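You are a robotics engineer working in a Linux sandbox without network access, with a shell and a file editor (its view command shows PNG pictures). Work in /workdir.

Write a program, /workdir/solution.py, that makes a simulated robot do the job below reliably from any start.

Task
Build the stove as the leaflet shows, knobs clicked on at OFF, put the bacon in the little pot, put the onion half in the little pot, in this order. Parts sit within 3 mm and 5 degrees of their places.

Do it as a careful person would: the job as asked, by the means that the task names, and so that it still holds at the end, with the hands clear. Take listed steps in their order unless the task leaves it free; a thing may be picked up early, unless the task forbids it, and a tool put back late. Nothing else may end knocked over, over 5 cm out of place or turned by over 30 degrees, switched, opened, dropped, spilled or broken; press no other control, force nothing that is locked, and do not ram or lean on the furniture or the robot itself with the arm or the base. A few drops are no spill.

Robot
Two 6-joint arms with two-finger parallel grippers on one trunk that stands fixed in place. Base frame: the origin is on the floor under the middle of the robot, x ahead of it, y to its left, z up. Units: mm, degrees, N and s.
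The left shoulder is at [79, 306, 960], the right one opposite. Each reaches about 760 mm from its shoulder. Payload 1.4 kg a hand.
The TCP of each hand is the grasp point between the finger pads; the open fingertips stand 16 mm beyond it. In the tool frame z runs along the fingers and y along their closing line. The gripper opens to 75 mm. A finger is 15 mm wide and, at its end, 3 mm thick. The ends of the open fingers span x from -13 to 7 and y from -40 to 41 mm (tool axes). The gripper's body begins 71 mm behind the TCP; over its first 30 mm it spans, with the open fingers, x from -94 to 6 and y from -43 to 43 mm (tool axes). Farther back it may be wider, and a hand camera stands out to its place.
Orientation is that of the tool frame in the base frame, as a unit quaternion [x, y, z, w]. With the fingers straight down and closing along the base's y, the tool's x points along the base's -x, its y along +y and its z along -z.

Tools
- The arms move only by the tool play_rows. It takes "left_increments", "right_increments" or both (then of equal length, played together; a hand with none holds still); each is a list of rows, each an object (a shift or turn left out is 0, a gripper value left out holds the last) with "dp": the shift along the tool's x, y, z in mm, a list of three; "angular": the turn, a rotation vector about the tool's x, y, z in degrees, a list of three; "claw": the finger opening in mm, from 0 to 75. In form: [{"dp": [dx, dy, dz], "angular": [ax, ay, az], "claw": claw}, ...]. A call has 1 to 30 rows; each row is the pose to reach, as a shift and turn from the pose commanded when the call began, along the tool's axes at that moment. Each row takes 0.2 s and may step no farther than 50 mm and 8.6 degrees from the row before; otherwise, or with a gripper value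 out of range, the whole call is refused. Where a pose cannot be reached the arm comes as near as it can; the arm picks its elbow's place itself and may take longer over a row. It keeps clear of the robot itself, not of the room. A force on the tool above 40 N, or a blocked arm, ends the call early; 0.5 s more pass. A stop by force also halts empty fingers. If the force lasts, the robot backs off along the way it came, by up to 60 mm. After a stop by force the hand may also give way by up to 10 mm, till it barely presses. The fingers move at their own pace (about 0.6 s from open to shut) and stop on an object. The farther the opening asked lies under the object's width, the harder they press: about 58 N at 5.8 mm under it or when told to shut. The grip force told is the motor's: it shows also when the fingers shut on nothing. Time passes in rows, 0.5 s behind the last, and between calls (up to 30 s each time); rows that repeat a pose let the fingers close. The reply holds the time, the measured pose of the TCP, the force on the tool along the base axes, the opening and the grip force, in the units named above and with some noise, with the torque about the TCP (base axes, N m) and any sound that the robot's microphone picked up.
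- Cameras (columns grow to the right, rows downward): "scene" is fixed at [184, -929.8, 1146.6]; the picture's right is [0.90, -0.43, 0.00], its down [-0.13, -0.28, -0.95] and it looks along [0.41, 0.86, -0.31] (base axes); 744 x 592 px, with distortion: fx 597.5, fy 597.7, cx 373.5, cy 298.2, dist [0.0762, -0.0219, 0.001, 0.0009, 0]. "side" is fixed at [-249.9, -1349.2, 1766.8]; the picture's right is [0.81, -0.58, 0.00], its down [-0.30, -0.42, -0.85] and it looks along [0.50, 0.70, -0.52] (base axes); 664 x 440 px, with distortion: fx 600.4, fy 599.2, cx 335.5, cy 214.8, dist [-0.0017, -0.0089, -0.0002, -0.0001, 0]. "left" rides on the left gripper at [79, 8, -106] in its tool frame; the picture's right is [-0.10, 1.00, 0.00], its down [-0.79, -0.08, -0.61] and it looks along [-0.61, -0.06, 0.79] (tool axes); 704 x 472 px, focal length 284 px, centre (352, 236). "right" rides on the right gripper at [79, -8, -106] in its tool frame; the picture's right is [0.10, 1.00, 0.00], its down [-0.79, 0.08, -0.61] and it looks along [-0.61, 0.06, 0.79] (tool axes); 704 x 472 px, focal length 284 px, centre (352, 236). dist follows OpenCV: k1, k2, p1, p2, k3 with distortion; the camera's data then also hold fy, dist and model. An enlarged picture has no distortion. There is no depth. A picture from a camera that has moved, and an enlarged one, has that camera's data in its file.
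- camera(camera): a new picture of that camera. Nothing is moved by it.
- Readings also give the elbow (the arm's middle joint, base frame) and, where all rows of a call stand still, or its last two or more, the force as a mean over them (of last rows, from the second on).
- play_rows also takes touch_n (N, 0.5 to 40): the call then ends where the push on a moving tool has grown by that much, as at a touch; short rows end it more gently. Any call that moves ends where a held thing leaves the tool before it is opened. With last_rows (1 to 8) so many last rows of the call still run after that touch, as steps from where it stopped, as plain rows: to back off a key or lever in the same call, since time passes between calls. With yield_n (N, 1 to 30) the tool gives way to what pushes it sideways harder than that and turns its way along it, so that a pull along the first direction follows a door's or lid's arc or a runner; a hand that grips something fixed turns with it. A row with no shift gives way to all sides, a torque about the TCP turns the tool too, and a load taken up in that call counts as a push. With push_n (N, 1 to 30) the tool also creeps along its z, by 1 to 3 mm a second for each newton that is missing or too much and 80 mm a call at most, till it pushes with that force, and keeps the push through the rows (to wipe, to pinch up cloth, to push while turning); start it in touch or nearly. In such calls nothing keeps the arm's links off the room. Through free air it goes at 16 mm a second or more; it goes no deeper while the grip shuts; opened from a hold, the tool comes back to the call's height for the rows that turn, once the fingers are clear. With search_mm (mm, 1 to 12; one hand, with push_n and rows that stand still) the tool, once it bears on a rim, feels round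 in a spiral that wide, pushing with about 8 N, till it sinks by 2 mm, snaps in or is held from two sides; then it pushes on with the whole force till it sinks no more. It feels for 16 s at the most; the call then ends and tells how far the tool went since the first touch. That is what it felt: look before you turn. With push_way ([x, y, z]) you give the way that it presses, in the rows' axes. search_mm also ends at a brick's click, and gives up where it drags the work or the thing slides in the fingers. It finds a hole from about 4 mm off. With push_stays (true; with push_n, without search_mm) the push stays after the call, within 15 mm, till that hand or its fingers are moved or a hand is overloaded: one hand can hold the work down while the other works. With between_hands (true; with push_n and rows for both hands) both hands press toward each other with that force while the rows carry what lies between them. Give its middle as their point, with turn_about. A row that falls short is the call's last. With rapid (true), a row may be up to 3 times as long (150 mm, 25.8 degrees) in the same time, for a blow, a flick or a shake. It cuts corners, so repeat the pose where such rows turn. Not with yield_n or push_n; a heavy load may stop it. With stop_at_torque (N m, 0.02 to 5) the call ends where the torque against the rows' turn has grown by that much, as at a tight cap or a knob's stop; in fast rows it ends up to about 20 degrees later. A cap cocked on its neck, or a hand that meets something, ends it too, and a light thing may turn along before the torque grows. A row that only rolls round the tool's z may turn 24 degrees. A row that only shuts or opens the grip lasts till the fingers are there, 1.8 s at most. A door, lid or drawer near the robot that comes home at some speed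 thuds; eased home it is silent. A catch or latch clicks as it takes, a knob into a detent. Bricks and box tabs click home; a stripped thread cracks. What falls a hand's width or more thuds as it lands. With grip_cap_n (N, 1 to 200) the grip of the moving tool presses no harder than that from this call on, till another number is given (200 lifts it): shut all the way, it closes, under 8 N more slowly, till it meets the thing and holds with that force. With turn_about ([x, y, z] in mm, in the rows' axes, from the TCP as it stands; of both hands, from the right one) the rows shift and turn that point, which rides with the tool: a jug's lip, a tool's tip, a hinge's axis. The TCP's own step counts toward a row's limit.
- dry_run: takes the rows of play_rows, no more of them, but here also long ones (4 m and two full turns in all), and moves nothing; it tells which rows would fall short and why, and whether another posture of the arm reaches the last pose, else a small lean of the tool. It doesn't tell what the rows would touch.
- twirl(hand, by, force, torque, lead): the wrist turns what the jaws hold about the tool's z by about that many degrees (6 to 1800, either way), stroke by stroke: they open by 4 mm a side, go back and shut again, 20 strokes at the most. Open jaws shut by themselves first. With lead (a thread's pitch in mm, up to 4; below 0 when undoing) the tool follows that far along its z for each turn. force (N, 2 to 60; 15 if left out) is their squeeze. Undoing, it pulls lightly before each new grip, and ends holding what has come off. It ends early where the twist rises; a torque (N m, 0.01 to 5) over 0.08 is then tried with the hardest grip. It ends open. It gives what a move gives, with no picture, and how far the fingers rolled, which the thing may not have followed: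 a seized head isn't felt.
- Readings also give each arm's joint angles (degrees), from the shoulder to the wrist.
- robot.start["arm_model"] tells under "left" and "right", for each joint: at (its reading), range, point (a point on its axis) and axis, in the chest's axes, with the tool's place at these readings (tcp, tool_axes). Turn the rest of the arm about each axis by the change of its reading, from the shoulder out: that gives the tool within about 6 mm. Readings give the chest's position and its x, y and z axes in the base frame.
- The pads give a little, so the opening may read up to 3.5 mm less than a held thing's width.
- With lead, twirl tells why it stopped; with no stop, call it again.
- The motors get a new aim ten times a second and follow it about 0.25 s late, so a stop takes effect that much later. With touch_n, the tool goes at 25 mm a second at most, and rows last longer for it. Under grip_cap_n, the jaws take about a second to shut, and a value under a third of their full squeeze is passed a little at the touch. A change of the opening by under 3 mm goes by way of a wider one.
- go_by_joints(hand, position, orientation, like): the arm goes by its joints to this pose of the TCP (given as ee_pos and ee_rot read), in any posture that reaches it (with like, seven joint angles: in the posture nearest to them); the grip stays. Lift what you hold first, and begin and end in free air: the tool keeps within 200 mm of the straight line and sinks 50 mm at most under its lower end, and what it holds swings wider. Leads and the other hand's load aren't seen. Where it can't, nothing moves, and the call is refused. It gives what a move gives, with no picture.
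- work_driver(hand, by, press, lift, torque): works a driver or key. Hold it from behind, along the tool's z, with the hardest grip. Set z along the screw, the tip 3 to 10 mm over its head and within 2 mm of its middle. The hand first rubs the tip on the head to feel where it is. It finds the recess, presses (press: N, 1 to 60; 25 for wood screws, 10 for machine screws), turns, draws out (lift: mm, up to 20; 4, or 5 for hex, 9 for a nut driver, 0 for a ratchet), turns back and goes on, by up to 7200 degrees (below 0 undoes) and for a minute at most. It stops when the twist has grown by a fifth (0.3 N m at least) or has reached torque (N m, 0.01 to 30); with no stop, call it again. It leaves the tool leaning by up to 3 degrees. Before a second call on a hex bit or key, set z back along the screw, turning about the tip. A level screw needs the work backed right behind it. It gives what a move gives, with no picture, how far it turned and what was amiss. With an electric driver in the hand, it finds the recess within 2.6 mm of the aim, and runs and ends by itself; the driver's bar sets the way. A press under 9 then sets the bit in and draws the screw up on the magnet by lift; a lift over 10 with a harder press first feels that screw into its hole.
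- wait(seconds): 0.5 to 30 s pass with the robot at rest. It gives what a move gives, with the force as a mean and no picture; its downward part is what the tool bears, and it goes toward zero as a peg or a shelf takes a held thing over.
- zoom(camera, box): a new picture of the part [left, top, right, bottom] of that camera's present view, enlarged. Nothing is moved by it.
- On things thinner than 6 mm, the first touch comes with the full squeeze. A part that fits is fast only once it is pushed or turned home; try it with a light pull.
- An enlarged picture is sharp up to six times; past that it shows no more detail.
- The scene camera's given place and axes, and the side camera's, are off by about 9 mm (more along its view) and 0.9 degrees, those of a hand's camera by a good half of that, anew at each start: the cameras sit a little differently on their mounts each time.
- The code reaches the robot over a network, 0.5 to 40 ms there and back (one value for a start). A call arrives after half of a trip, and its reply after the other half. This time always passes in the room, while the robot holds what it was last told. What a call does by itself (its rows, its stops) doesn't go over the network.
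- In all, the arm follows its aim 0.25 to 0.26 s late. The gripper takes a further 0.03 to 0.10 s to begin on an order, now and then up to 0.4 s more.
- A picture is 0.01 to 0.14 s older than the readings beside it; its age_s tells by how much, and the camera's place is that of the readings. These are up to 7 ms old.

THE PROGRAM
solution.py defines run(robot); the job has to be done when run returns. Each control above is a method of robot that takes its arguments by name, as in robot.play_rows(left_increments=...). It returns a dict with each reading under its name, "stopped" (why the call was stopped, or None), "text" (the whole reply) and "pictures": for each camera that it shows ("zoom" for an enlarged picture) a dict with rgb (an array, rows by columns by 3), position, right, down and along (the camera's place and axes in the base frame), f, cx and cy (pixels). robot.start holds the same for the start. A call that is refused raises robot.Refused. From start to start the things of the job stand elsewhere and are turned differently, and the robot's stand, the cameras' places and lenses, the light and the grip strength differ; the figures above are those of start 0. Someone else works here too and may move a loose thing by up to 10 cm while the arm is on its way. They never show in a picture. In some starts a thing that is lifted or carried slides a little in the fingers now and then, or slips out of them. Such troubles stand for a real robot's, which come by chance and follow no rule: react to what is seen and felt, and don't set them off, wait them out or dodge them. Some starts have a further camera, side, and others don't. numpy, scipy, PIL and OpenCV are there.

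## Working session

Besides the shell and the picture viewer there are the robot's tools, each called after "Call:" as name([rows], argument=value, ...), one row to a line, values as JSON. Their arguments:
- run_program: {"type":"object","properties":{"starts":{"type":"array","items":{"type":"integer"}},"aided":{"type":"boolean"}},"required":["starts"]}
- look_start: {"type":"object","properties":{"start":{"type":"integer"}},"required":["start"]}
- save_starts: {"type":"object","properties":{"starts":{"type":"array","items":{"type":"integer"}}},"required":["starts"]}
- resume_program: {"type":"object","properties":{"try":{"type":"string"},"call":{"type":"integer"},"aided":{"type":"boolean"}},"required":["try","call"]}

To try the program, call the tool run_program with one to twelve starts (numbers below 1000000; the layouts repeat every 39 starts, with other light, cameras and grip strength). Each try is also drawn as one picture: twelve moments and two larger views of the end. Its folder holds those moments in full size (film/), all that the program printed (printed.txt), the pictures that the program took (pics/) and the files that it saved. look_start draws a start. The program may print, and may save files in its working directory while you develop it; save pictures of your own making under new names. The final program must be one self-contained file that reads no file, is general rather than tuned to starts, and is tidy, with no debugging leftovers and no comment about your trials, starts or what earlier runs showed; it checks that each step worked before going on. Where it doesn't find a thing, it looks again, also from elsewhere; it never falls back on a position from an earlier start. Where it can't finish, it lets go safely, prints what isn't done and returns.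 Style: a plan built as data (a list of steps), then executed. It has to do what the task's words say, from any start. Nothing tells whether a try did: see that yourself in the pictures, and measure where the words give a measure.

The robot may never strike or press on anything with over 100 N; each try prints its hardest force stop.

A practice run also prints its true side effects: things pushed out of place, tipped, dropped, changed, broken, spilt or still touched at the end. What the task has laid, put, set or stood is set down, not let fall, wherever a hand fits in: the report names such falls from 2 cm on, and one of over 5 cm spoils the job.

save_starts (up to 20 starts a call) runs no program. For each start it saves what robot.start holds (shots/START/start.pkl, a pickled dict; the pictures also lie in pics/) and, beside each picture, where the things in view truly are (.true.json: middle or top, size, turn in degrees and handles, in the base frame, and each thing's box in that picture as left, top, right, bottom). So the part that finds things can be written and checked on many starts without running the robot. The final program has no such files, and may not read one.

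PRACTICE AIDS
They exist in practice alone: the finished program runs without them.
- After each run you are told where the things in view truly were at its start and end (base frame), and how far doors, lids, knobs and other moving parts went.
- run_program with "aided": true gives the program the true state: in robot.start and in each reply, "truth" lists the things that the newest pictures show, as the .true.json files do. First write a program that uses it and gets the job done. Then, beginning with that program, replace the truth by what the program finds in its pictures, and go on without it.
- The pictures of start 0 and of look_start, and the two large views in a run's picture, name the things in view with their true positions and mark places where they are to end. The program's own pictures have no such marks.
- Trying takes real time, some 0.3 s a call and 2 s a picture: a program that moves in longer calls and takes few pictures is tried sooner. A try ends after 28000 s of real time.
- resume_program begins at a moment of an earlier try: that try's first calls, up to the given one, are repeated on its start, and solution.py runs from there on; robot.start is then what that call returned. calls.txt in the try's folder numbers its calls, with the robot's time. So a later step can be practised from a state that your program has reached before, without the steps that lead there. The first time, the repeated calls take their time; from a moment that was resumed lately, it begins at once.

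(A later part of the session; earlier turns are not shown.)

View /workdir/runs/059_start585/film.png

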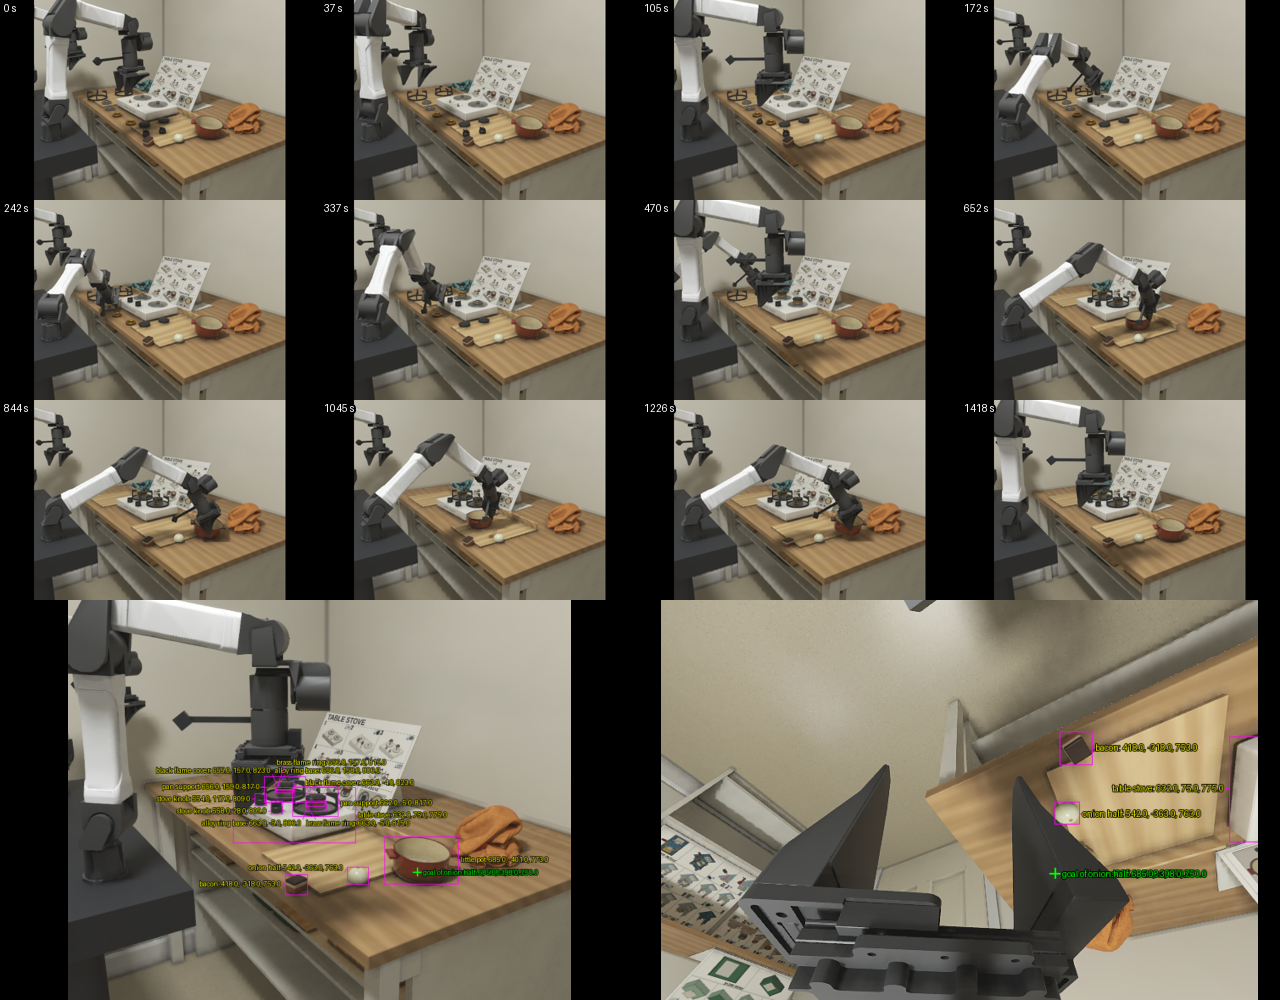

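```bash
cd /workdir && cat src/80_actions.py
```

```text
# ---------------------------------------------------------------- doing the work

# Stances of a hand: azimuth (outward) and distance from its shoulder, height, tilt and twist.
PARKED = (35, 250, 1000, 0, 0)
LOOKOUTS = ((12, 225, 1000, -8, 0), (12, 380, 1020, 3, 0), (-35, 400, 1020, 5, 0), (-35, 235, 1000, -8, 0))
MORE_LOOKOUTS = ((28, 300, 990, -5, -25), (-10, 310, 960, -5, 0), (-55, 330, 980, 0, 20))
FAST, STEADY, SLOW = 45, 18, 7
TRIES = 12

# Blur makes a part look smaller, and so farther away: by this share of its distance for each mm that a pixel spans.
SEEMING_DEPTH = 0.0055

# The pot is measured mostly by its rim, which looks so many mm nearer and higher than it is. Of an error in its
# height, this share lies along the line of sight.
POT_SEEMS_NEARER, POT_SEEMS_HIGHER, POT_DEPTH_SHARE = 0.5, 1.05, 0.72

# The wrist gives way as a part touches down: tilts of the hand, and how far (mm) the part ends ahead of its aim.
OVERSHOOT, POT_OVERSHOOT = ((25, 50), (0.0, 1.1)), ((20, 35, 44, 52), (0.5, 1.4, 0.9, -0.6))

# Where a part is aimed, outward and sideways of its place, each time that it has not found its guide.
PROBES = ((0, 0, 0), (0, 0, 0), (-1.6, 0, 0), (1.8, 0, 0), (0, 1.8, 0), (0, -1.8, 0), (-3.0, 0, 0))


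class Builder:
    """Looks at the table and moves the parts, one arm at a time."""

    def __init__(self, robot):
        self.calibration = Calibration()
        self.arms = [Arm(robot, hand, self.calibration) for hand in SIDES]
        self.scene = Scene(self.calibration)
        self.working, self.aim, self.last_seen, self.stove_lost = self.arms[0], None, None, False
        self.ruled_out, self.given_up, self.begun, self.troubled = [], [], None, False

    # -- moving

    def travel(self, arm, goal, **options):
        """Lift the hand, take it over whatever stands in its way, and bring it down to a pose."""
        self.use(arm)
        start, points, routes = arm.tool, hand_points(OPEN), []
        if arm.held:
            underside = np.vstack([circle(arm.held.kind.radius, 0, 24), circle(arm.held.kind.radius / 2, 0)])
            points = np.vstack([points, np.c_[carry(arm.grip, underside), np.zeros(len(underside))]])
        blocks = self.scene.blocks(arm.held)
        for height in max(start[2, 3] + 15, goal[2, 3]) + np.arange(0, 200, 15):
            up, down = arm.straight(start, 0, height - start[2, 3]), arm.straight(goal, height - goal[2, 3], 0)
            across = np.array([arm.pose_of(joints) for joints in np.linspace(up[-1], down[0], 30)])
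            crowded = ((25 - gaps(blocks, across, points, enough=25.0).min(1)) ** 2).sum()
            routes.append((crowded + height / 3, up, down))
            if crowded < 5:
                break
        _, up, down = min(routes, key=lambda route: route[0])
        arm.trim = np.zeros(6)
        arm.glide((up[1:], STEADY), (down[:1], FAST), (down[1:], STEADY), **options)

    def stand(self, arm, azimuth, distance, height, *more):
        """Take the open hand to a stance, or as much higher as it takes to keep clear."""
        if not self.scene.boards:
            self.use(arm)
            return arm.glide(([arm.stance(azimuth, distance, height, *more)], FAST), rest=2)
        tools = np.array([arm.pose_of(arm.stance(azimuth, distance, height + up, *more)) for up in range(0, 106, 15)])
        free = gaps(self.scene.blocks(), tools, hand_points(OPEN), enough=20.0).min(0)
        return self.travel(arm, tools[np.argmax(free)], rest=2, claw=OPEN)

    def use(self, arm):
        """Make room for this arm by parking the other one."""
        if self.working is not arm:
            self.stand(self.working, *PARKED)
        self.working = arm

    # -- looking

    def look_round(self, arm, stances):
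        views = []
        for stance in stances:
            self.stand(arm, *stance)
            views.append(arm.look())
        return views

    def look_down(self, arm, point, height, short=15, tilt=5, twist=0, size=None):
        """A view from a hand at that height above a point, and short of it."""
        way = (point - shoulder(arm.side))[:2]
        azimuth, distance = arm.side * heading(way) - twist / 5, max(length(way) - short, 235)
        self.stand(arm, azimuth, distance, point[2] + height, tilt, twist, point)
        return arm.look(point, size)

    def sight_stove(self, view):
        """Correct the calibration by the stove as the view shows it; give the fit."""
        fit = fit_stove(self.scene, view)
        debug_note("   stove", fit.score, fit.count, difference(fit.frame, self.scene.stove))  #DBG
        if fit.score > GOOD_FIT:
            self.calibration.absorb(view, fit)
        return fit

    def track_stove(self, view):
        """Sight the stove while at work on it. If it is in plain view but does not fit, it has been moved."""
        fit = self.sight_stove(view)
        if fit.count > 250 and fit.score < NO_FIT:
            self.stove_lost = True
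            raise Trouble("the stove is not where it was")

    def regain_stove(self):
        """Look for the stove round its last place."""
        self.calibration.put_stove(self.scene.stove)
        self.calibrate(self.working, [])
        if self.calibration.covariance[0, 0] > 50 ** 2:
            self.use(next(arm for arm in self.arms if arm is not self.working))
            raise Trouble("the stove does not show")
        self.stove_lost = False

    def discover_stove(self, arm):
        """Look round for the stove, wherever it stands; give the views."""
        views, found = [], []
        for stances in (LOOKOUTS, MORE_LOOKOUTS):
            views += self.look_round(arm, stances)
            found += [(find_stove(view), view) for view in views[len(found):]]
            fit, view = max(found, key=lambda pair: (pair[0].score - 0.3) * pair[0].count)
            if fit.score > GOOD_FIT and fit.count > 300:
                self.calibration.put_stove(fit.frame)
                self.calibration.absorb(view, fit)
                return views
        raise Trouble(f"the {arm.hand} camera does not show the stove")

    def calibrate(self, arm, views):
        """Look at the stove from three sides, and take in the other views of it as well; give all views."""
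        close = []
        for how in ((190, 60, 10, 0), (140, 70, 10, 35), (140, 120, 25, -35)):
            close.append(self.look_down(arm, self.scene.stove[:3, 3], *how))
            self.sight_stove(close[-1])
        for view in views:
            self.calibration.moved(arm.side, math.inf)
            self.sight_stove(arm.place(view))
        return views + close

    def survey(self):
        """Find the stove, the boards and the parts."""
        for arm in self.arms:
            arm.anchor(arm.stance(*PARKED))
        self.scene.loose = []
        left, right = self.arms
        views = self.calibrate(left, self.discover_stove(left))
        views += self.calibrate(right, self.look_round(right, LOOKOUTS))
        boards = []
        for arm in self.arms:
            fit = find_board(self.scene, [view.arm.place(view) for view in views], arm.side)
            if fit.score < POOR_FIT:
                views += self.look_round(arm, MORE_LOOKOUTS)
                fit = find_board(self.scene, views, arm.side)
            boards.append(fit.frame)
            debug_note("board", fit.score, fit.frame[:3, 3] - self.scene.stove[:3, 3])  #DBG
        self.scene.boards = boards
        self.take_stock(views)
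        self.search(MORE_LOOKOUTS)
        debug_note("survey", self.calibration.state[:4], [(t.kind.name, t.frame[:3, 3]) for t in self.scene.loose])  #DBG
        return True

    def ways_of_lying(self, name):
        """The kinds as which a part may lie; upside down only if one of that name has been lost."""
        lost = any(other == name for other, _ in self.given_up)
        return [kind for kinds, _ in PARTS for kind in kinds if kind.name == name and (lost or not kind.upright)]

    def examine(self, kinds, place):
        """Go and look whether a part of these kinds lies at a place; give the score and the part."""
        arm = min(self.arms, key=lambda arm: length(place - shoulder(arm.side)) - 60 * (arm is self.working))
        view = self.look_down(arm, place, 115, size=2 * kinds[0].radius + 80)
        score, thing = identify(self.scene, [view], kinds, place, closely=True)
        debug_fit("examine", view, thing.kind, Fit(thing.frame, score, 0, None), pose(None, place), [])  #DBG
        return score * (length((thing.frame[:3, 3] - place)[:2]) < 32), thing

    def take_stock(self, views):
        """Search the views for all parts whose places are not known, and look closely at what is in doubt."""
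        def times_in(records, thing):
            return sum(name == thing.kind.name and length(there - thing.frame[:3, 3]) < 25 for name, there in records)

        def worth(candidate):
            match, score, thing = candidate
            return match + 2 * score - 0.45 * times_in(self.given_up, thing) - 9 * times_in(self.ruled_out, thing)

        scene = self.scene
        for name in (kinds[0].name for kinds, _ in PARTS):
            kinds = self.ways_of_lying(name)
            for candidate in sorted(find_parts(scene, views, kinds) if scene.lacking(name) else (), key=worth)[::-1]:
                match, score, thing = candidate
                place = thing.frame[:3, 3]
                if not scene.lacking(name) or scene.taken(thing.kind, thing.frame) or worth(candidate) < 0.8:
                    continue
                if score < (GOOD_FIT if match > 0.7 else GOOD_FIT + 0.1):
                    score, thing = self.examine(kinds, place)
                if score > GOOD_FIT and not scene.taken(thing.kind, thing.frame):
                    scene.loose.append(thing)
                else:
                    self.ruled_out.append((name, place))

    def search(self, *rounds):
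        """While parts are lacking, look for them: where one was last seen, then from the rounds of stances."""
        place, self.last_seen = self.last_seen, None
        if place is not None and self.scene.lacking():
            self.take_stock([self.look_down(self.working, place, 190, short) for short in (70, -30)])
        for stances, arm in itertools.product(rounds, sorted(self.arms, key=lambda arm: arm is not self.working)):
            if self.scene.lacking():
                self.take_stock(self.look_round(arm, stances))
        self.ruled_out = []

    def forget(self, thing):
        """Count a part as lacking, to be looked for round its last place."""
        self.scene.loose.remove(thing)
        self.given_up.append((thing.kind.name, thing.frame[:3, 3]))
        self.last_seen, self.aim = self.scene.grounded(thing.frame[None, :2, 3])[0], None

    def inspect(self, arm, thing):
        """Measure a loose part from close by."""
        kind, scene, place = thing.kind, self.scene, thing.frame[:3, 3]
        view = arm.look(carry(thing.frame, UP * kind.height / 2), 2 * kind.radius + 60)
        others = [(STOVE, scene.stove), *scene.bodies(thing)]
        fit = fit_part(scene, [view], kind, [thing.frame, *scene.rests(kind, place, yaw_of(thing.frame))], 12, others)
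        if fit.score < GOOD_FIT + 0.15:
            free = fit_near(view, kind, thing.frame, spread(4, 5), others, [thing.frame], 25)
            turned = fit_any_turn(scene, [view], kind, place, 25, others)
            fit = fit_askew(view, kind, best_fit([fit, turned, free._replace(score=free.score - 0.06)]), others)
        for other in self.ways_of_lying(kind.name):
            if other is not thing.kind and (fit.score < GOOD_FIT + 0.15 or other.upright or thing.kind.upright):
                turned = fit_askew(view, other, fit_any_turn(scene, [view], other, place, 25, others), others)
                if turned.score > GOOD_FIT and (turned.score - 0.25) * turned.count > (fit.score - 0.22) * fit.count:
                    kind, fit = other, turned
        if kind is POT:
            fit = fit_handles([view], fit, others, thing.frame)
        debug_fit("inspect", view, kind, fit, thing.frame, others)  #DBG
        if fit.score < GOOD_FIT:
            self.forget(thing)
            raise Trouble(f"the {kind.name} is not where it was")
        thing.kind, thing.frame = kind, levelled(fit.frame) if lean_of(fit.frame) < 2 else fit.frame

    def measure_grip(self, view):
        """Find how the held part sits in the hand. Which way a knob points shows well only in an enlarged picture."""
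        arm = view.arm
        if arm.held.kind is KNOB:
            view = arm.look(carry(arm.tool @ arm.grip, UP * KNOB.height / 2), 2 * KNOB.radius + 50)
        fit = fit_in_hand(view, arm.held.kind, arm.tool, arm.grip)
        debug_fit("in hand", view, arm.held.kind, fit, arm.tool @ arm.grip, [], arm.tool)  #DBG
        if fit.score < GOOD_FIT:
            raise Trouble(f"the {arm.held.kind.name} does not show in the hand as it was taken")
        arm.grip = inverse(arm.tool) @ fit.frame

    def measure_seat(self, view, thing, landing):
        """Measure a part that should sit at landing; give how far it is off, or None if it does not show there."""
        kind, scene = thing.kind, self.scene
        place, others = scene.stove @ landing, [(STOVE, scene.stove), *scene.bodies(thing)]
        tries = [place @ pose(rot_z(yaw)) for yaw in ((0, -8, 8) if kind.period else (0,))]
        fit = fit_near(view, kind, place, spread(2.5, (3, 3, 4)), others, tries, 15)
        if kind is POT:
            fit = fit_handles([view], fit, others)
        debug_fit("check", view, kind, fit, place, others, scene.stove)  #DBG
        if fit.score < GOOD_FIT:
            return None
        sight = fit.frame[:3, 3] - view.frame[:3, 3]
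        error = sight * length(sight) / view.f * SEEMING_DEPTH
        if kind is POT:
            level, sunk = sight * [1, 1, 0], place[2, 3] + POT_SEEMS_HIGHER - fit.frame[2, 3]
            error = POT_DEPTH_SHARE * level * sunk / -sight[2] - POT_SEEMS_NEARER * unit(level)
        thing.frame = shift(*-error) @ fit.frame
        off = difference(inverse(scene.stove) @ thing.frame, landing)
        return np.r_[off[:5], wrap(off[5], kind.period) if kind.period else 0.0]

    # -- handling

    def approach(self, things, step):
        """Bring a hand over the part that is easiest to take to its place, and plan its carry from a close look."""
        seen = None
        for inertia in (3, 3, 7, 12, 18):
            legs = [(leg_for(self.scene, self.arms, thing, step, inertia), thing) for thing in things]
            leg, thing = min(legs, key=lambda pair: pair[0].cost)
            debug_note(" leg", thing.kind.name, leg.arm.hand, leg.cost, "tilt", 180 - lean_of(leg.hold), "final", leg.final, leg.arm.joints_for(thing.frame @ leg.hold), leg.arm.joints_for(self.scene.stove @ leg.landing @ leg.hold))  #DBG
            if is_unsafe(leg, step):
                self.forget(thing)
                raise Trouble(f"the {thing.kind.name} cannot be carried to its place from where it seems to be")
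            things, self.aim = [thing], thing.frame @ leg.hold
            hover = shift(z=HOVER) @ self.aim
            off = difference(hover, leg.arm.tool)
            if seen is leg.arm and length(off[:3]) < 25 and length(off[3:]) < 25:
                return thing, leg
            roomy = gaps(ROBOT_BLOCKS, hover[None], hand_points(OPEN)).min() > 8
            self.travel(leg.arm, hover, claw=OPEN if roomy else leg.width + 2 * FINGER_GAP)
            self.inspect(leg.arm, thing)
            seen = leg.arm
        raise Trouble(f"no hold on the {thing.kind.name} was found")

    def take(self, thing, leg):
        """Bring the fingers down round a part and close them.

        A flat one is taken as deep as can be, as little of it meets the pads. A deep hold on the pot may be less exact.
        """
        arm, kind, tool = leg.arm, thing.kind, thing.frame @ leg.hold
        claw = opening(self.scene.blocks(thing), tool, leg.width)
        tool = shift(z=-1.0 if kind.height < 20 else 0.0) @ tool
        way = arm.straight(tool, 30, 0, way_in(tool))
        arm.glide((way[:1], STEADY), (way[1:], SLOW), claw=claw, grip_cap_n=FIRM)
        self.grasp(thing, leg, tool, 2.8 if kind is POT and leg.hold[2, 3] < POT.height - 6 else 1.4)

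    def grasp(self, thing, leg, tool, leeway):
        """Bring the hand, which is about at that pose, within leeway (mm) of it, and close the fingers on a part."""
        arm, kind = leg.arm, thing.kind
        for corrections in range(3):
            miss = difference(arm.tool, tool)
            debug_note("   take miss", miss)  #DBG
            if length(miss[:2]) < leeway + 0.4 and abs(miss[2] - 0.2) < leeway or miss[2] > 6 and corrections:
                break
            arm.correct(arm.aimed(np.zeros(3), tool[:3, 3]))
        miss = difference(arm.tool, tool)
        if max(length(miss[:2]), abs(miss[2])) > leeway + 3.4:
            raise Trouble(f"the fingers did not get round the {kind.name}")
        arm.play([arm.order], claw=0, grip_cap_n=kind.squeeze)
        debug_note("   gripped", arm.width, leg.width, arm.reply[arm.hand + "_finger_force"], difference(arm.tool, tool))  #DBG
        if not 0.78 * leg.width < arm.width < leg.width + 4.5:
            raise Trouble(f"the fingers did not close on the {kind.name}")
        arm.held, arm.grip, arm.heard = thing, inverse(arm.tool) @ thing.frame, ""
        arm.grip[1, 3] = inverse(leg.hold)[1, 3]

    def lower(self, arm, landing, entry):
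        """Line the held part up over its guide and let it down; give how far it stays off its landing."""
        aim, shoulder_only = max(entry - 2.5, 0), np.eye(6)[1]
        first = arm.nearly(shift(z=aim) @ landing @ inverse(arm.grip))
        rise = shoulder_only / jacobian(arm.side, first, landing[:3, 3])[2, 1]
        arm.glide(([first + rise * (entry - aim + 7 if entry else 12)], SLOW))
        for _ in range(4):
            first = arm.aimed(arm.grip[:3, 3], landing[:3, 3] + aim * UP)
            debug_note("   line up", first - arm.joints)  #DBG
            if np.abs(first - arm.joints)[3:].max() < 0.2:
                break
            arm.correct(np.where(shoulder_only, arm.joints, first))
        first = np.where(shoulder_only, first, arm.joints)
        if not entry:
            arm.correct(first + 6 * rise)
        depths, near = ((aim + 2, aim + 6), 1.2) if entry else ((1, 4), 1.8)
        if arm.held.kind.name in FOOD:
            depths, near = ((aim - 3, aim + 1, aim + 5), 2.5) if entry else (depths, 5.0)
        misses = []
        for depth in depths:
            way = arm.straight(arm.pose_of(first), 0, -depth) if aim > 5 else [first, first - rise * depth]
            arm.glide((way[-1:] if misses else way, 0.6 * SLOW))
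            misses.append(difference(arm.tool @ arm.grip, landing))
            debug_note("   lowered", misses[-1], arm.reply[arm.hand + "_wrist_force"])  #DBG
            if misses[-1][2] < near:
                break
        return np.r_[misses[0][:2], misses[-1][2]]

    def press(self, arm):
        """Push the held knob down, harder and harder, till it clicks."""
        seated = arm.joints
        for push in (6, 9, 11):
            if "snap" not in arm.heard:
                arm.follow([seated], push=push)
                debug_note("   push", push, difference(arm.tool, arm.pose_of(seated)), arm.reply[arm.hand + "_wrist_force"])  #DBG
        if "snap" not in arm.heard:
            raise Trouble("the knob did not click")

    def target_of(self, leg):
        """The pose at which the held part is aimed, against its overshoot.

        The pot is also aimed against what it was off after the same hold before.
        """
        thing, landing = leg.arm.held, eased_landing(self.scene, leg)
        tool = landing @ inverse(leg.arm.grip)
        tilt, ahead = -math.degrees(math.asin(tool[2, 0])), unit((tool[:3, 2] - tool[:3, 0]) * [1, 1, 0])
        if thing.kind is not POT or not leg.final:
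            return shift(*-ahead * np.interp(tilt, *OVERSHOOT)) @ landing
        before = [off for hand, off in thing.misses if length(difference(hand, tool)[3:]) < 14 and length(off) < 6]
        return shift(*-ahead * np.interp(tilt, *POT_OVERSHOOT) - 0.6 * sum(before)) @ landing

    def set_down(self, leg):
        """Carry the held part to its landing and let it go there, at last where it has gone down farthest."""
        arm, scene, kind = leg.arm, self.scene, leg.arm.held.kind
        self.aim = scene.stove @ leg.landing @ leg.hold
        self.travel(arm, scene.stove @ leg.landing @ shift(z=leg.entry + 22) @ inverse(arm.grip))
        miss, outward = np.zeros(3), rot_z(heading(self.aim[:3, 3] - shoulder(arm.side)))
        tried = []
        for probe in (*PROBES[:None if leg.entry else 2], None):
            view = arm.look()
            self.measure_grip(view)
            self.track_stove(view)
            aside = outward @ (probe or min(tried)[1]) - 0.6 * miss * [1, 1, 0]
            miss = self.lower(arm, shift(*aside) @ self.target_of(leg), leg.entry)
            on_guide = miss[2] > max(3.0, leg.entry / 2) and leg.entry > 0
            off_centre = length((aside + miss)[:2]) > 1.3 and kind is POT and leg.final
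            if miss[2] < 7 and not (probe and (on_guide or off_centre)):
                break
            tried.append((miss[2], probe))
            arm.glide((arm.straight(arm.tool, 0, leg.entry + 22 - miss[2]), STEADY))
        else:
            raise Trouble(f"the {kind.name} does not go down on its place")
        if kind is KNOB and leg.final:
            self.press(arm)
        self.let_go(arm, leg.entry)

    def turn_over(self, leg):
        """Stand the held part on its edge, swing the hand round it, grip it anew and lay it down the right way up."""
        arm, thing, on_edge = leg.arm, leg.arm.held, self.scene.stove @ leg.landing
        self.aim = on_edge @ leg.hold
        self.travel(arm, shift(z=22) @ on_edge @ inverse(arm.grip))
        self.measure_grip(arm.look())
        self.lower(arm, on_edge, 0.0)
        self.loosen(arm)
        middle, axes = carry(thing.frame, UP * thing.kind.height / 2), arm.tool[:3, :3]
        swing = [pose(axes @ rot_y(-np.sign(axes[2, 0]) * angle), middle) @ shift(2, 0, -5) for angle in SWING]
        arm.glide(([arm.nearly(tool) for tool in swing], SLOW))
        self.grasp(thing, leg, swing[-1], 2.0)
        thing.kind, arm.grip = thing.kind.upright, arm.grip @ pose(rot_y(180), UP * thing.kind.height)
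        thing.frame = touching(thing.kind, self.scene.grounded(middle[None, :2])[0], (swing[0] @ arm.grip)[:3, :3])
        arm.glide(([arm.nearly(shift(z=12) @ tool) for tool in swing[::-1]], STEADY))
        self.lower(arm, thing.frame, 0.0)
        self.let_go(arm)

    def loosen(self, arm):
        """Relax the arm and open the fingers."""
        thing, arm.held, arm.trim = arm.held, None, np.zeros(6)
        arm.follow([arm.joints], rest=0)
        thing.frame, thing.let_go_by = arm.tool @ arm.grip, arm.tool
        arm.play([arm.order], claw=opening(self.scene.blocks(thing), arm.tool, arm.width + 1.5))

    def let_go(self, arm, entry=0.0):
        """Open the fingers and draw them back."""
        self.loosen(arm)
        arm.glide((arm.straight(arm.tool, 0, 20), SLOW), (arm.straight(arm.tool, 35, entry + HOVER), STEADY))

    def check(self, arm, thing, landing, leeway=None):
        """Look at a part on the stove, from up to three sides; if it sits as it should, count it as built in.

        The pot has no guide, and the measuring has its errors too: at first only a very good seat will do for it.
        """
        scene, kind, offs = self.scene, thing.kind, []
        leeway = leeway or (min(1.4 + 0.25 * len(thing.misses), 2.7) if kind is POT else 2.7)
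        for twist in (0, 35, -35):
            if twist or kind is POT:
                view = self.look_down(arm, (scene.stove @ landing)[:3, 3], 140, 40, 5, twist, 300)
            else:
                view = arm.look()
            self.track_stove(view)
            if (off := self.measure_seat(view, thing, landing)) is not None:
                offs.append(off)
                off = np.mean(offs[-2:], 0)
                aside = max(length(off[:2]), abs(off[5]) / 1.6)
                misfit = max(aside / leeway, abs(off[2]) / 2.7, length(off[3:5]) / 3.5)
                if kind is KNOB or misfit < (0.7 if len(offs) == 1 and twist >= 0 else 1):
                    return scene.build_in(thing, nudged(landing, off * [1, 1, 0, 0, 0, 1]))
                if len(offs) > 1 and misfit > 1.5:
                    break
        thing.misses.append((thing.let_go_by, (thing.frame - scene.stove @ landing)[:3, 3] * [1, 1, 0]))
        raise Trouble(f"the {kind.name} does not sit right")

    def check_food(self, arm, thing, landing):
        """Look into the pot for a piece of food. If it does not show there, it may show nowhere else either."""
        scene, kinds = self.scene, self.ways_of_lying(thing.kind.name)
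        for twist in (0, 35, -35):
            view = self.look_down(arm, (scene.stove @ landing)[:3, 3], 140, 0, 5, twist, 300)
            self.sight_stove(view)
            place = scene.grounded((scene.stove @ landing)[None, :2, 3])[0]
            score, seen = identify(scene, [view], kinds, place, itself=thing)
            if score < GOOD_FIT:
                score, seen = identify(scene, [view], kinds, place, closely=True, itself=thing)
            debug_fit("check", view, seen.kind, Fit(seen.frame, score, 0, None), scene.stove @ landing, [])  #DBG
            if score > POOR_FIT and length((seen.frame - scene.stove @ scene.pot.frame)[:2, 3]) < POT_FLOOR_RADIUS:
                thing.kind = seen.kind
                return scene.build_in(thing, inverse(scene.stove) @ seen.frame)
        self.forget(thing)
        self.search(LOOKOUTS)
        if not scene.lacking(thing.kind.name):
            raise Trouble(f"the {thing.kind.name} lies outside the pot")
        return scene.built.append(Thing(thing.kind, landing))

    def check_again(self, step):
        """Look whether the part of an earlier step still sits right; if not, it counts as loose again."""
        thing = next(thing for thing in self.scene.built if thing.kind.name == step.name)
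        seats = [step.seat @ pose(rot_z(yaw)) for yaw in range(0, 360, thing.kind.period)]
        landing = min(seats, key=lambda seat: length(difference(seat, thing.frame)))
        self.scene.built.remove(thing)
        self.scene.loose.append(Thing(thing.kind, self.scene.stove @ thing.frame))
        self.check(self.working, self.scene.loose[-1], landing, 2.9)

    def put_back(self, arm):
        """Set the held part down where it was taken."""
        arm.glide((arm.straight(arm.tool, 0, 15), SLOW))
        self.travel(arm, shift(z=25) @ arm.held.frame @ inverse(arm.grip))
        self.lower(arm, arm.held.frame, 0.0)
        self.let_go(arm)

    def recover(self):
        """After trouble: put back what the hand still holds, draw the hand back and give it a fresh order."""
        arm = self.working
        if self.aim is not None:
            arm.shunned.append(self.aim)
        self.aim, arm.trim = None, np.zeros(6)
        for _ in range(3):
            try:
                if arm.held and arm.width >= 2:
                    self.put_back(arm)
            except Trouble as trouble:
                print(trouble)
        if arm.held:
            arm.held.frame = arm.tool @ arm.grip
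            self.forget(arm.held)
        arm.held, arm.trim = None, np.zeros(6)
        arm.play([arm.order], claw=min(arm.width + 10, OPEN))
        arm.glide((arm.straight(arm.tool, 0, 45), STEADY))
        arm.anchor(arm.motors)

    def persist(self, action, *arguments):
        """Repeat an action till it tells whether it has worked, and recover from each trouble on the way.

        A fit or a plan that has no solution counts as trouble too.
        """
        for _ in range(TRIES):
            try:
                if self.troubled:
                    self.recover()
                    self.troubled = False
                if (outcome := action(*arguments)) is not None:
                    return outcome
            except (Trouble, ValueError) as trouble:
                print(trouble)
                debug_note("TROUBLE", trouble)  #DBG
                self.troubled = True
        return False

    def work_on(self, step):
        """Take a step of the plan one carry further; tell whether it is done, or None while it goes on."""
        scene = self.scene
        debug_note("STEP", step.words, time.time() - DBG["t0"])  #DBG
        if step.again and any(thing.kind.name == step.name for thing in scene.built):
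            self.check_again(step)
            return True
        if self.stove_lost:
            self.regain_stove()
        if self.last_seen is not None or not any(loose.kind.name == step.name for loose in scene.loose):
            self.search(LOOKOUTS, MORE_LOOKOUTS)
        things = [loose for loose in scene.loose if loose.kind.name == step.name]
        if not things:
            return False
        begun = [loose for loose in things if loose is self.begun or loose.frame[2, 3] > scene.table + 40]
        thing, leg = self.approach(begun or things, step)
        self.begun = thing
        self.take(thing, leg)
        turning = leg.final and thing.kind.upright
        (self.turn_over if turning else self.set_down)(leg)
        if leg.final and not turning:
            self.aim = None
            leg.arm.play([leg.arm.order], claw=OPEN)
            (self.check_food if step.seat is None else self.check)(leg.arm, thing, leg.landing)
            return True
        thing.frame = pose(rot_z(yaw_of(thing.frame)), scene.grounded(thing.frame[None, :2, 3])[0])
        return None

    def retire(self):
        """Park the working arm."""
        self.use(None)
        return True
```

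```bash
cd /workdir && python tools/build.py && cat src/70_planning.py
```

```text
2372 lines
# ---------------------------------------------------------------- choosing holds and routes

HOVER, FINGER_GAP = 50.0, 4.0
RELAY_COST, UNSAFE_COST = 9.0, 70.0

# The angles through which the open hand swings round a part that stands on its edge.
SWING = range(10, 61, 10)

# Heights above the pot's floor at which food may be let go where the hand does not fit in, with their costs.
DROPS, LONGEST_FALL = ((4, 0), (9, 1), (14, 3), (18, 7), (25, 26), (32, 32), (39, 40)), 40

# A place for a part: its pose on the stove, the turns that are as good, how high above it the part meets its
# guide, and its cost.
Goal = namedtuple("Goal", "seat turns entry cost")

# One carry. hold is the tool's pose on the part, landing the part's pose on the stove when it is set down.
Leg = namedtuple("Leg", "cost arm hold width landing entry final")


def crowding(blocks, tools, width):
    """The cost of each tool pose from how near the hand comes to obstacles."""
    free = gaps(blocks, tools, hand_points(width), enough=10.0)
    return (1.5 * np.maximum(3 - free, 0) ** 2 + (10 - free) / 10).sum(0)


def opening(blocks, tool, width):
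    """How far to open the fingers round a part, so that they have room on both their sides."""
    least = crowding(blocks, tool[None], width + 2 * FINGER_GAP)
    for gap in (10.0, 8.0, 6.0, 5.0):
        if crowding(blocks, tool[None], width + 3 * gap) < least + 1:
            return min(width + 2 * gap, OPEN)
    return width + 2 * FINGER_GAP


def way_in(tools):
    """The steepest direction along the pads, from which the fingers come down round a part."""
    return unit(UP - tools[..., :3, 1] * tools[..., 2:3, 1])


def posture_costs(arm, tools):
    """The cost of each tool pose from how awkward it is for the arm; endless if out of reach."""
    joints, raised = arm.joints_for(tools), arm.joints_for(shift(z=0.6 * HOVER) @ tools)
    elbow, sway, roll = (joints[..., k] - arm.offsets[k] for k in (2, 4, 5))
    costs = (np.maximum(62 - elbow, elbow - 130).clip(0) / 14) ** 2 + ((sway - 90) / 30) ** 2 + (roll / 70) ** 2
    for failed in arm.shunned:
        near = np.linalg.norm(tools[:, :3, 3] - failed[:3, 3], axis=1) < 30
        costs += 8 * near * np.exp(6 * ((tools[:, :3, :3] * failed[:3, :3]).sum((1, 2)) - 3))
    lacking = np.maximum(4 - arm.spare(joints), 1 - arm.spare(raised)).clip(0)
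    return np.where((arm.spare(joints) > 0) & (lacking < 9), costs + 5 * lacking, np.inf)


def hold_costs(arms, kind, frame, turns, blocks):
    """The cost of each hold on a part that stands at frame and is turned, by turn, arm, azimuth and variant."""
    tools, allowed = frame @ kind.holds.poses, np.isfinite(kind.holds.costs)
    wanted = np.any([np.roll(allowed, angle // AZIMUTHS.step, 0) for angle in turns], 0)
    costs = np.full((len(arms), *wanted.shape), np.inf)
    costs[:, wanted] = [posture_costs(arm, tools[wanted]) for arm in arms]
    for width in np.unique(kind.holds.widths) if blocks else ():
        chosen = (costs.min(0) < 25) & (kind.holds.widths == width)
        near, opened = tools[chosen], width + 2 * FINGER_GAP
        near[:, :3, 3] += 30 * way_in(near)
        costs[:, chosen] += np.maximum(crowding(blocks, tools[chosen], opened), crowding(ROBOT_BLOCKS, near, opened))
        costs[:, ~chosen & (kind.holds.widths == width)] = np.inf
    return np.array([np.roll(costs, -angle // AZIMUTHS.step, 1) for angle in turns])


def touching(kind, place, rotation):
    """The pose of a part that touches down, so turned, with its middle over a place."""
    height = kind.radius * length(rotation[2, :2]) + kind.height / 2 * abs(rotation[2, 2])
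    return pose(rotation, place + height * UP) @ shift(z=-kind.height / 2)


def take_costs(scene, arms, thing):
    """The cost of taking a part where it lies, by arm, azimuth and variant."""
    return hold_costs(arms, thing.kind, thing.frame, [0], scene.blocks(thing))[0] + thing.kind.holds.costs


def put_costs(scene, arms, thing, goals):
    """Pairs of a goal that is worth a thought and the cost of each hold on the part there."""
    blocks, pairs, least = scene.blocks(thing), [], np.inf
    for goal in sorted(goals, key=lambda goal: goal.cost):
        if goal.cost < least + 4:
            put = 2 * hold_costs(arms, thing.kind, scene.stove @ goal.seat, goal.turns, blocks) + goal.cost
            pairs.append((goal, put))
            least = min(least, (put + thing.kind.holds.costs).min())
    return pairs


def rough_cost(scene, arms, thing, goals):
    """About what it will cost to bring a part to one of these goals, in one hold or in two."""
    take = take_costs(scene, arms, thing)
    put = np.min([costs.min(0) for _, costs in put_costs(scene, arms, thing, goals)], 0)
    return min((take + put).min(), take.min() + RELAY_COST + (put + thing.kind.holds.costs).min(), UNSAFE_COST)


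def plan_leg(scene, arms, thing, goals, inertia):
    """The next carry on a part's cheapest way to one of its goals.

    Where no hand can take it there in one hold, it is first set down where it can be taken anew.
    inertia is the cost of a hold that lies far from where its arm is now.
    """
    kind, blocks, take = thing.kind, scene.blocks(thing), take_costs(scene, arms, thing)
    take += [inertia * np.minimum(np.abs(arm.joints_for(thing.frame @ kind.holds.poses) - arm.joints).sum(-1) / 90, 1)
             for arm in arms]

    def cheapest(costs, goal, final):
        which, arm, azimuth, variant = np.unravel_index(np.argmin(costs), costs.shape)
        return Leg(costs.min(), arms[arm], kind.holds.poses[azimuth, variant], kind.holds.widths[variant],
                   goal.seat @ pose(rot_z(goal.turns[which])), goal.entry, final)

    puts = put_costs(scene, arms, thing, goals)
    legs = [cheapest(take + put, goal, True) for goal, put in puts]
    finish = np.min([put.min(0) for _, put in puts], 0) + kind.holds.costs

    def relay(spot, lean, obstacles):
        seat, turns = touching(kind, spot, rot_y(-lean)), range(0, 360 if lean else kind.period or 360, 10)
        there = hold_costs(arms, kind, shift(*spot), turns, obstacles)
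        onward = (there + finish).min((1, 2, 3), keepdims=True) + RELAY_COST + lean
        there = hold_costs(arms, kind, seat, turns, obstacles) if lean else there
        return cheapest(take + there + onward, Goal(inverse(scene.stove) @ seat, turns, 0.0, 0.0), False)

    for lean in (0, 20):
        if min(leg.cost for leg in legs) > take.min() + finish.min() + RELAY_COST + lean:
            bounds = sorted(((relay(spot, lean, []).cost, *spot) for spot in scene.free_spots(thing)))
            for bound, *spot in bounds[:25]:
                if bound + 2 < min(leg.cost for leg in legs):
                    legs.append(relay(np.array(spot), lean, blocks))
    return min(legs, key=lambda leg: leg.cost)


def eased_landing(scene, leg):
    """The landing of a part that may have slid or turned in the fingers, put right as far as the hand has room.

    Food keeps its turn and may end a little aside or be let go a little higher. Other parts may only lean.
    """
    arm, kind, landing = leg.arm, leg.arm.held.kind, scene.stove @ leg.landing
    middle = shift(z=kind.height / 2)
    slid, turned = difference(landing @ leg.hold @ arm.grip @ middle, landing @ middle).reshape(2, 3)
    if leg.final and kind.name in FOOD:
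        offs = np.array([np.r_[height * UP + share * slid, turned] for height in range(5) for share in (0, 0.5, 1)])
    else:
        rise = kind.radius * math.sin(math.radians(length(turned[:2])))
        offs = np.outer(np.linspace(0, 1, 4), [0, 0, rise, *turned[:2], 0])
    landings = np.array([nudged(landing @ middle, off) @ inverse(middle) for off in offs])
    costs = crowding(scene.blocks(arm.held), shift(z=-1) @ landings @ inverse(arm.grip), arm.width + 2 * FINGER_GAP)
    return landings[np.argmin(costs + offs ** 2 @ [0.3, 0.3, 0.5, 0.15, 0.15, 0])]


def goals_over(scene, kind, place, cost=0.0):
    """The goals for a piece of food over a place, given from the pot's middle; low and level ones cost least."""
    floor, goals = carry(scene.stove @ scene.pot.frame, POT_FLOOR * UP), []
    for (drop, fall_cost), lean in itertools.product(DROPS, (0, 18, 36)):
        seat = touching(kind, floor + place + drop * UP, rot_y(-lean))
        if carry(seat, UP * kind.height / 2)[2] - kind.height / 2 - floor[2] < LONGEST_FALL:
            entry = POT.height - POT_FLOOR - drop
            goals.append(Goal(inverse(scene.stove) @ seat, ALL_ROUND, entry, cost + fall_cost + lean / 2.5))
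    return goals


def goals_in_pot(scene, arms, kind):
    """The goals for a piece of food. It keeps off the other piece, or leaves a place that is easy to reach for it."""
    def by_wall(food):
        return circle(POT_FLOOR_RADIUS - food.radius - 4, 0)

    def is_other(food):
        return food.name in FOOD and food.name != kind.name

    def with_other(place, food, there, cost):
        return cost + max(food.radius + kind.radius + 1 - length((there - place)[:2]), 0) ** 2 / 2

    middle = (scene.stove @ scene.pot.frame)[:3, 3]
    inside = [(food, frame[:3, 3] - middle, 0.0) for food, frame in scene.things(*scene.loose) if is_other(food)]
    to_come = [(thing.kind, there, rough_cost(scene, arms, thing, goals_over(scene, thing.kind, there)))
               for thing in scene.loose if is_other(thing.kind) for there in by_wall(thing.kind)]
    places = np.vstack([by_wall(kind), circle(19, 0)[:12 * len(inside)]])
    costs = [min((with_other(place, *other) for other in inside + to_come), default=0.0) for place in places]
    return [goal for place, cost in zip(places, costs) for goal in goals_over(scene, kind, place, cost - min(costs))]


def goals_on_edge(scene, arms, thing):
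    """The goals for a part that lies upside down: on its edge, where a hand has most room to swing round it."""
    kind, spots, blocks = thing.kind, scene.free_spots(thing), scene.blocks(thing)
    seats = np.array([touching(kind, spot, rot_z(azimuth) @ rot_y(90)) for spot in spots for azimuth in ALL_ROUND])
    ends = [seats @ pose(pointing(0, tilt), UP * kind.height / 2) @ shift(z=-10.5) for tilt in (50, 58 + SWING[-1])]
    costs = np.min([sum(posture_costs(arm, tools) for tools in ends) for arm in arms], 0)
    costs += sum(crowding(blocks, tools, OPEN) for tools in ends)
    return [Goal(inverse(scene.stove) @ seats[i], ALL_ROUND, 0.0, costs[i]) for i in np.argsort(costs)[:20]]


def goals_of(scene, arms, step, thing):
    if thing.kind.upright:
        return goals_on_edge(scene, arms, thing)
    if step.seat is None:
        return goals_in_pot(scene, arms, thing.kind)
    return [Goal(step.seat, range(0, 360, thing.kind.period or 10), step.entry, 0.0)]


def is_unsafe(leg, step):
    """Whether a carry costs too much to be tried. What a fall into the pot may cost does not count toward that."""
    return leg.cost > UNSAFE_COST + (DROPS[-1][1] if step.seat is None else 0)


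def leg_for(scene, arms, thing, step, inertia):
    """The next carry of a part in a step. If it leans so that no hand can take it squarely, it counts as level."""
    leg = plan_leg(scene, arms, thing, goals_of(scene, arms, step, thing), inertia)
    if is_unsafe(leg, step) and 1 < lean_of(thing.frame) < 16:
        thing.frame = levelled(thing.frame)
        return leg_for(scene, arms, thing, step, inertia)
    return leg
```

Call:
run_program(starts=[585], aided=true)

```text
start 585: the program ran to its end; ended at 795 s after 378 calls; force stops 0; side effects: none; picture: runs/060_start585/film.png
truly, at the start (base frame, mm): table stove middle [632.0, 75.0, 775.0], turned -88.0 degrees; alloy ring base middle [485.0, 305.0, 758.0], turned -90.0 degrees; brass flame ring middle [456.0, 82.0, 746.0], turned -32.0 degrees; black flame cover middle [498.0, -145.0, 756.0], turned 89.0 degrees; pan support middle [478.0, 448.0, 774.0], turned -69.0 degrees; alloy ring base middle [466.0, 210.0, 749.0], turned 96.0 degrees; brass flame ring middle [465.0, -63.0, 746.0], turned 143.0 degrees; black flame cover middle [605.0, -153.0, 756.0], turned 65.0 degrees; pan support middle [670.0, 448.0, 774.0], turned -45.0 degrees; little pot middle [693.0, -379.0, 776.0], turned 139.0 degrees; stove knob middle [449.0, -246.0, 762.0], turned 13.0 degrees; stove knob middle [525.0, -262.0, 762.0], turned 9.0 degrees; bacon middle [417.0, -318.0, 758.0], turned 14.0 degrees; onion half middle [541.0, -363.0, 763.0], turned -166.0 degrees; little pot board middle [600.0, -240.0, 759.0], turned -90.0 degrees; stove grate board middle [600.0, 390.0, 759.0], turned -90.0 degrees
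truly, at the end (base frame, mm): table stove middle [632.0, 75.0, 775.0], turned -88.0 degrees; alloy ring base middle [656.0, 158.0, 806.0], turned -98.0 degrees; brass flame ring middle [663.0, -5.0, 815.0], turned -49.0 degrees; black flame cover middle [655.0, 157.0, 823.0], turned 121.0 degrees; pan support middle [663.0, -5.0, 817.0], turned -88.0 degrees; alloy ring base middle [662.0, -5.0, 806.0], turned 67.0 degrees; brass flame ring middle [656.0, 158.0, 815.0], turned 176.0 degrees; black flame cover middle [663.0, -4.0, 823.0], turned 77.0 degrees; pan support middle [656.0, 159.0, 817.0], turned -88.0 degrees; little pot middle [665.0, -3.0, 870.0], turned -88.0 degrees; stove knob middle [554.0, 118.0, 809.0], turned -87.0 degrees; stove knob middle [558.0, 28.0, 809.0], turned -87.0 degrees; bacon middle [417.0, -318.0, 758.0], turned 14.0 degrees; little pot top [665.0, -3.0, 846.0], turned 92.0 degrees; onion half middle [541.0, -363.0, 763.0], turned -166.0 degrees; stove grate board middle [600.0, 390.0, 759.0], turned -90.0 degrees
truly, parts that move: green mailer right front ear turns from 90 (shut) to 0 (open) degrees: -0 at the start, -0 to -0 on the way, -0 at the end; green mailer left front ear turns from 90 (shut) to 0 (open) degrees: -0 at the start, -0 to -0 on the way, -0 at the end; green mailer front wall turns from 90 (shut) to 0 (open) degrees: 0 at the start, 0 to 0 on the way, 0 at the end
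the little pot does not sit right
the fingers did not get round the little pot
the little pot cannot be carried to its place from where it seems to be
the little pot cannot be carried to its place from where it seems to be
not done: put the little pot on the right support
not done: put the bacon in the little pot
not done: put the onion half in the little pot
not done: see that the little pot still sits right
```

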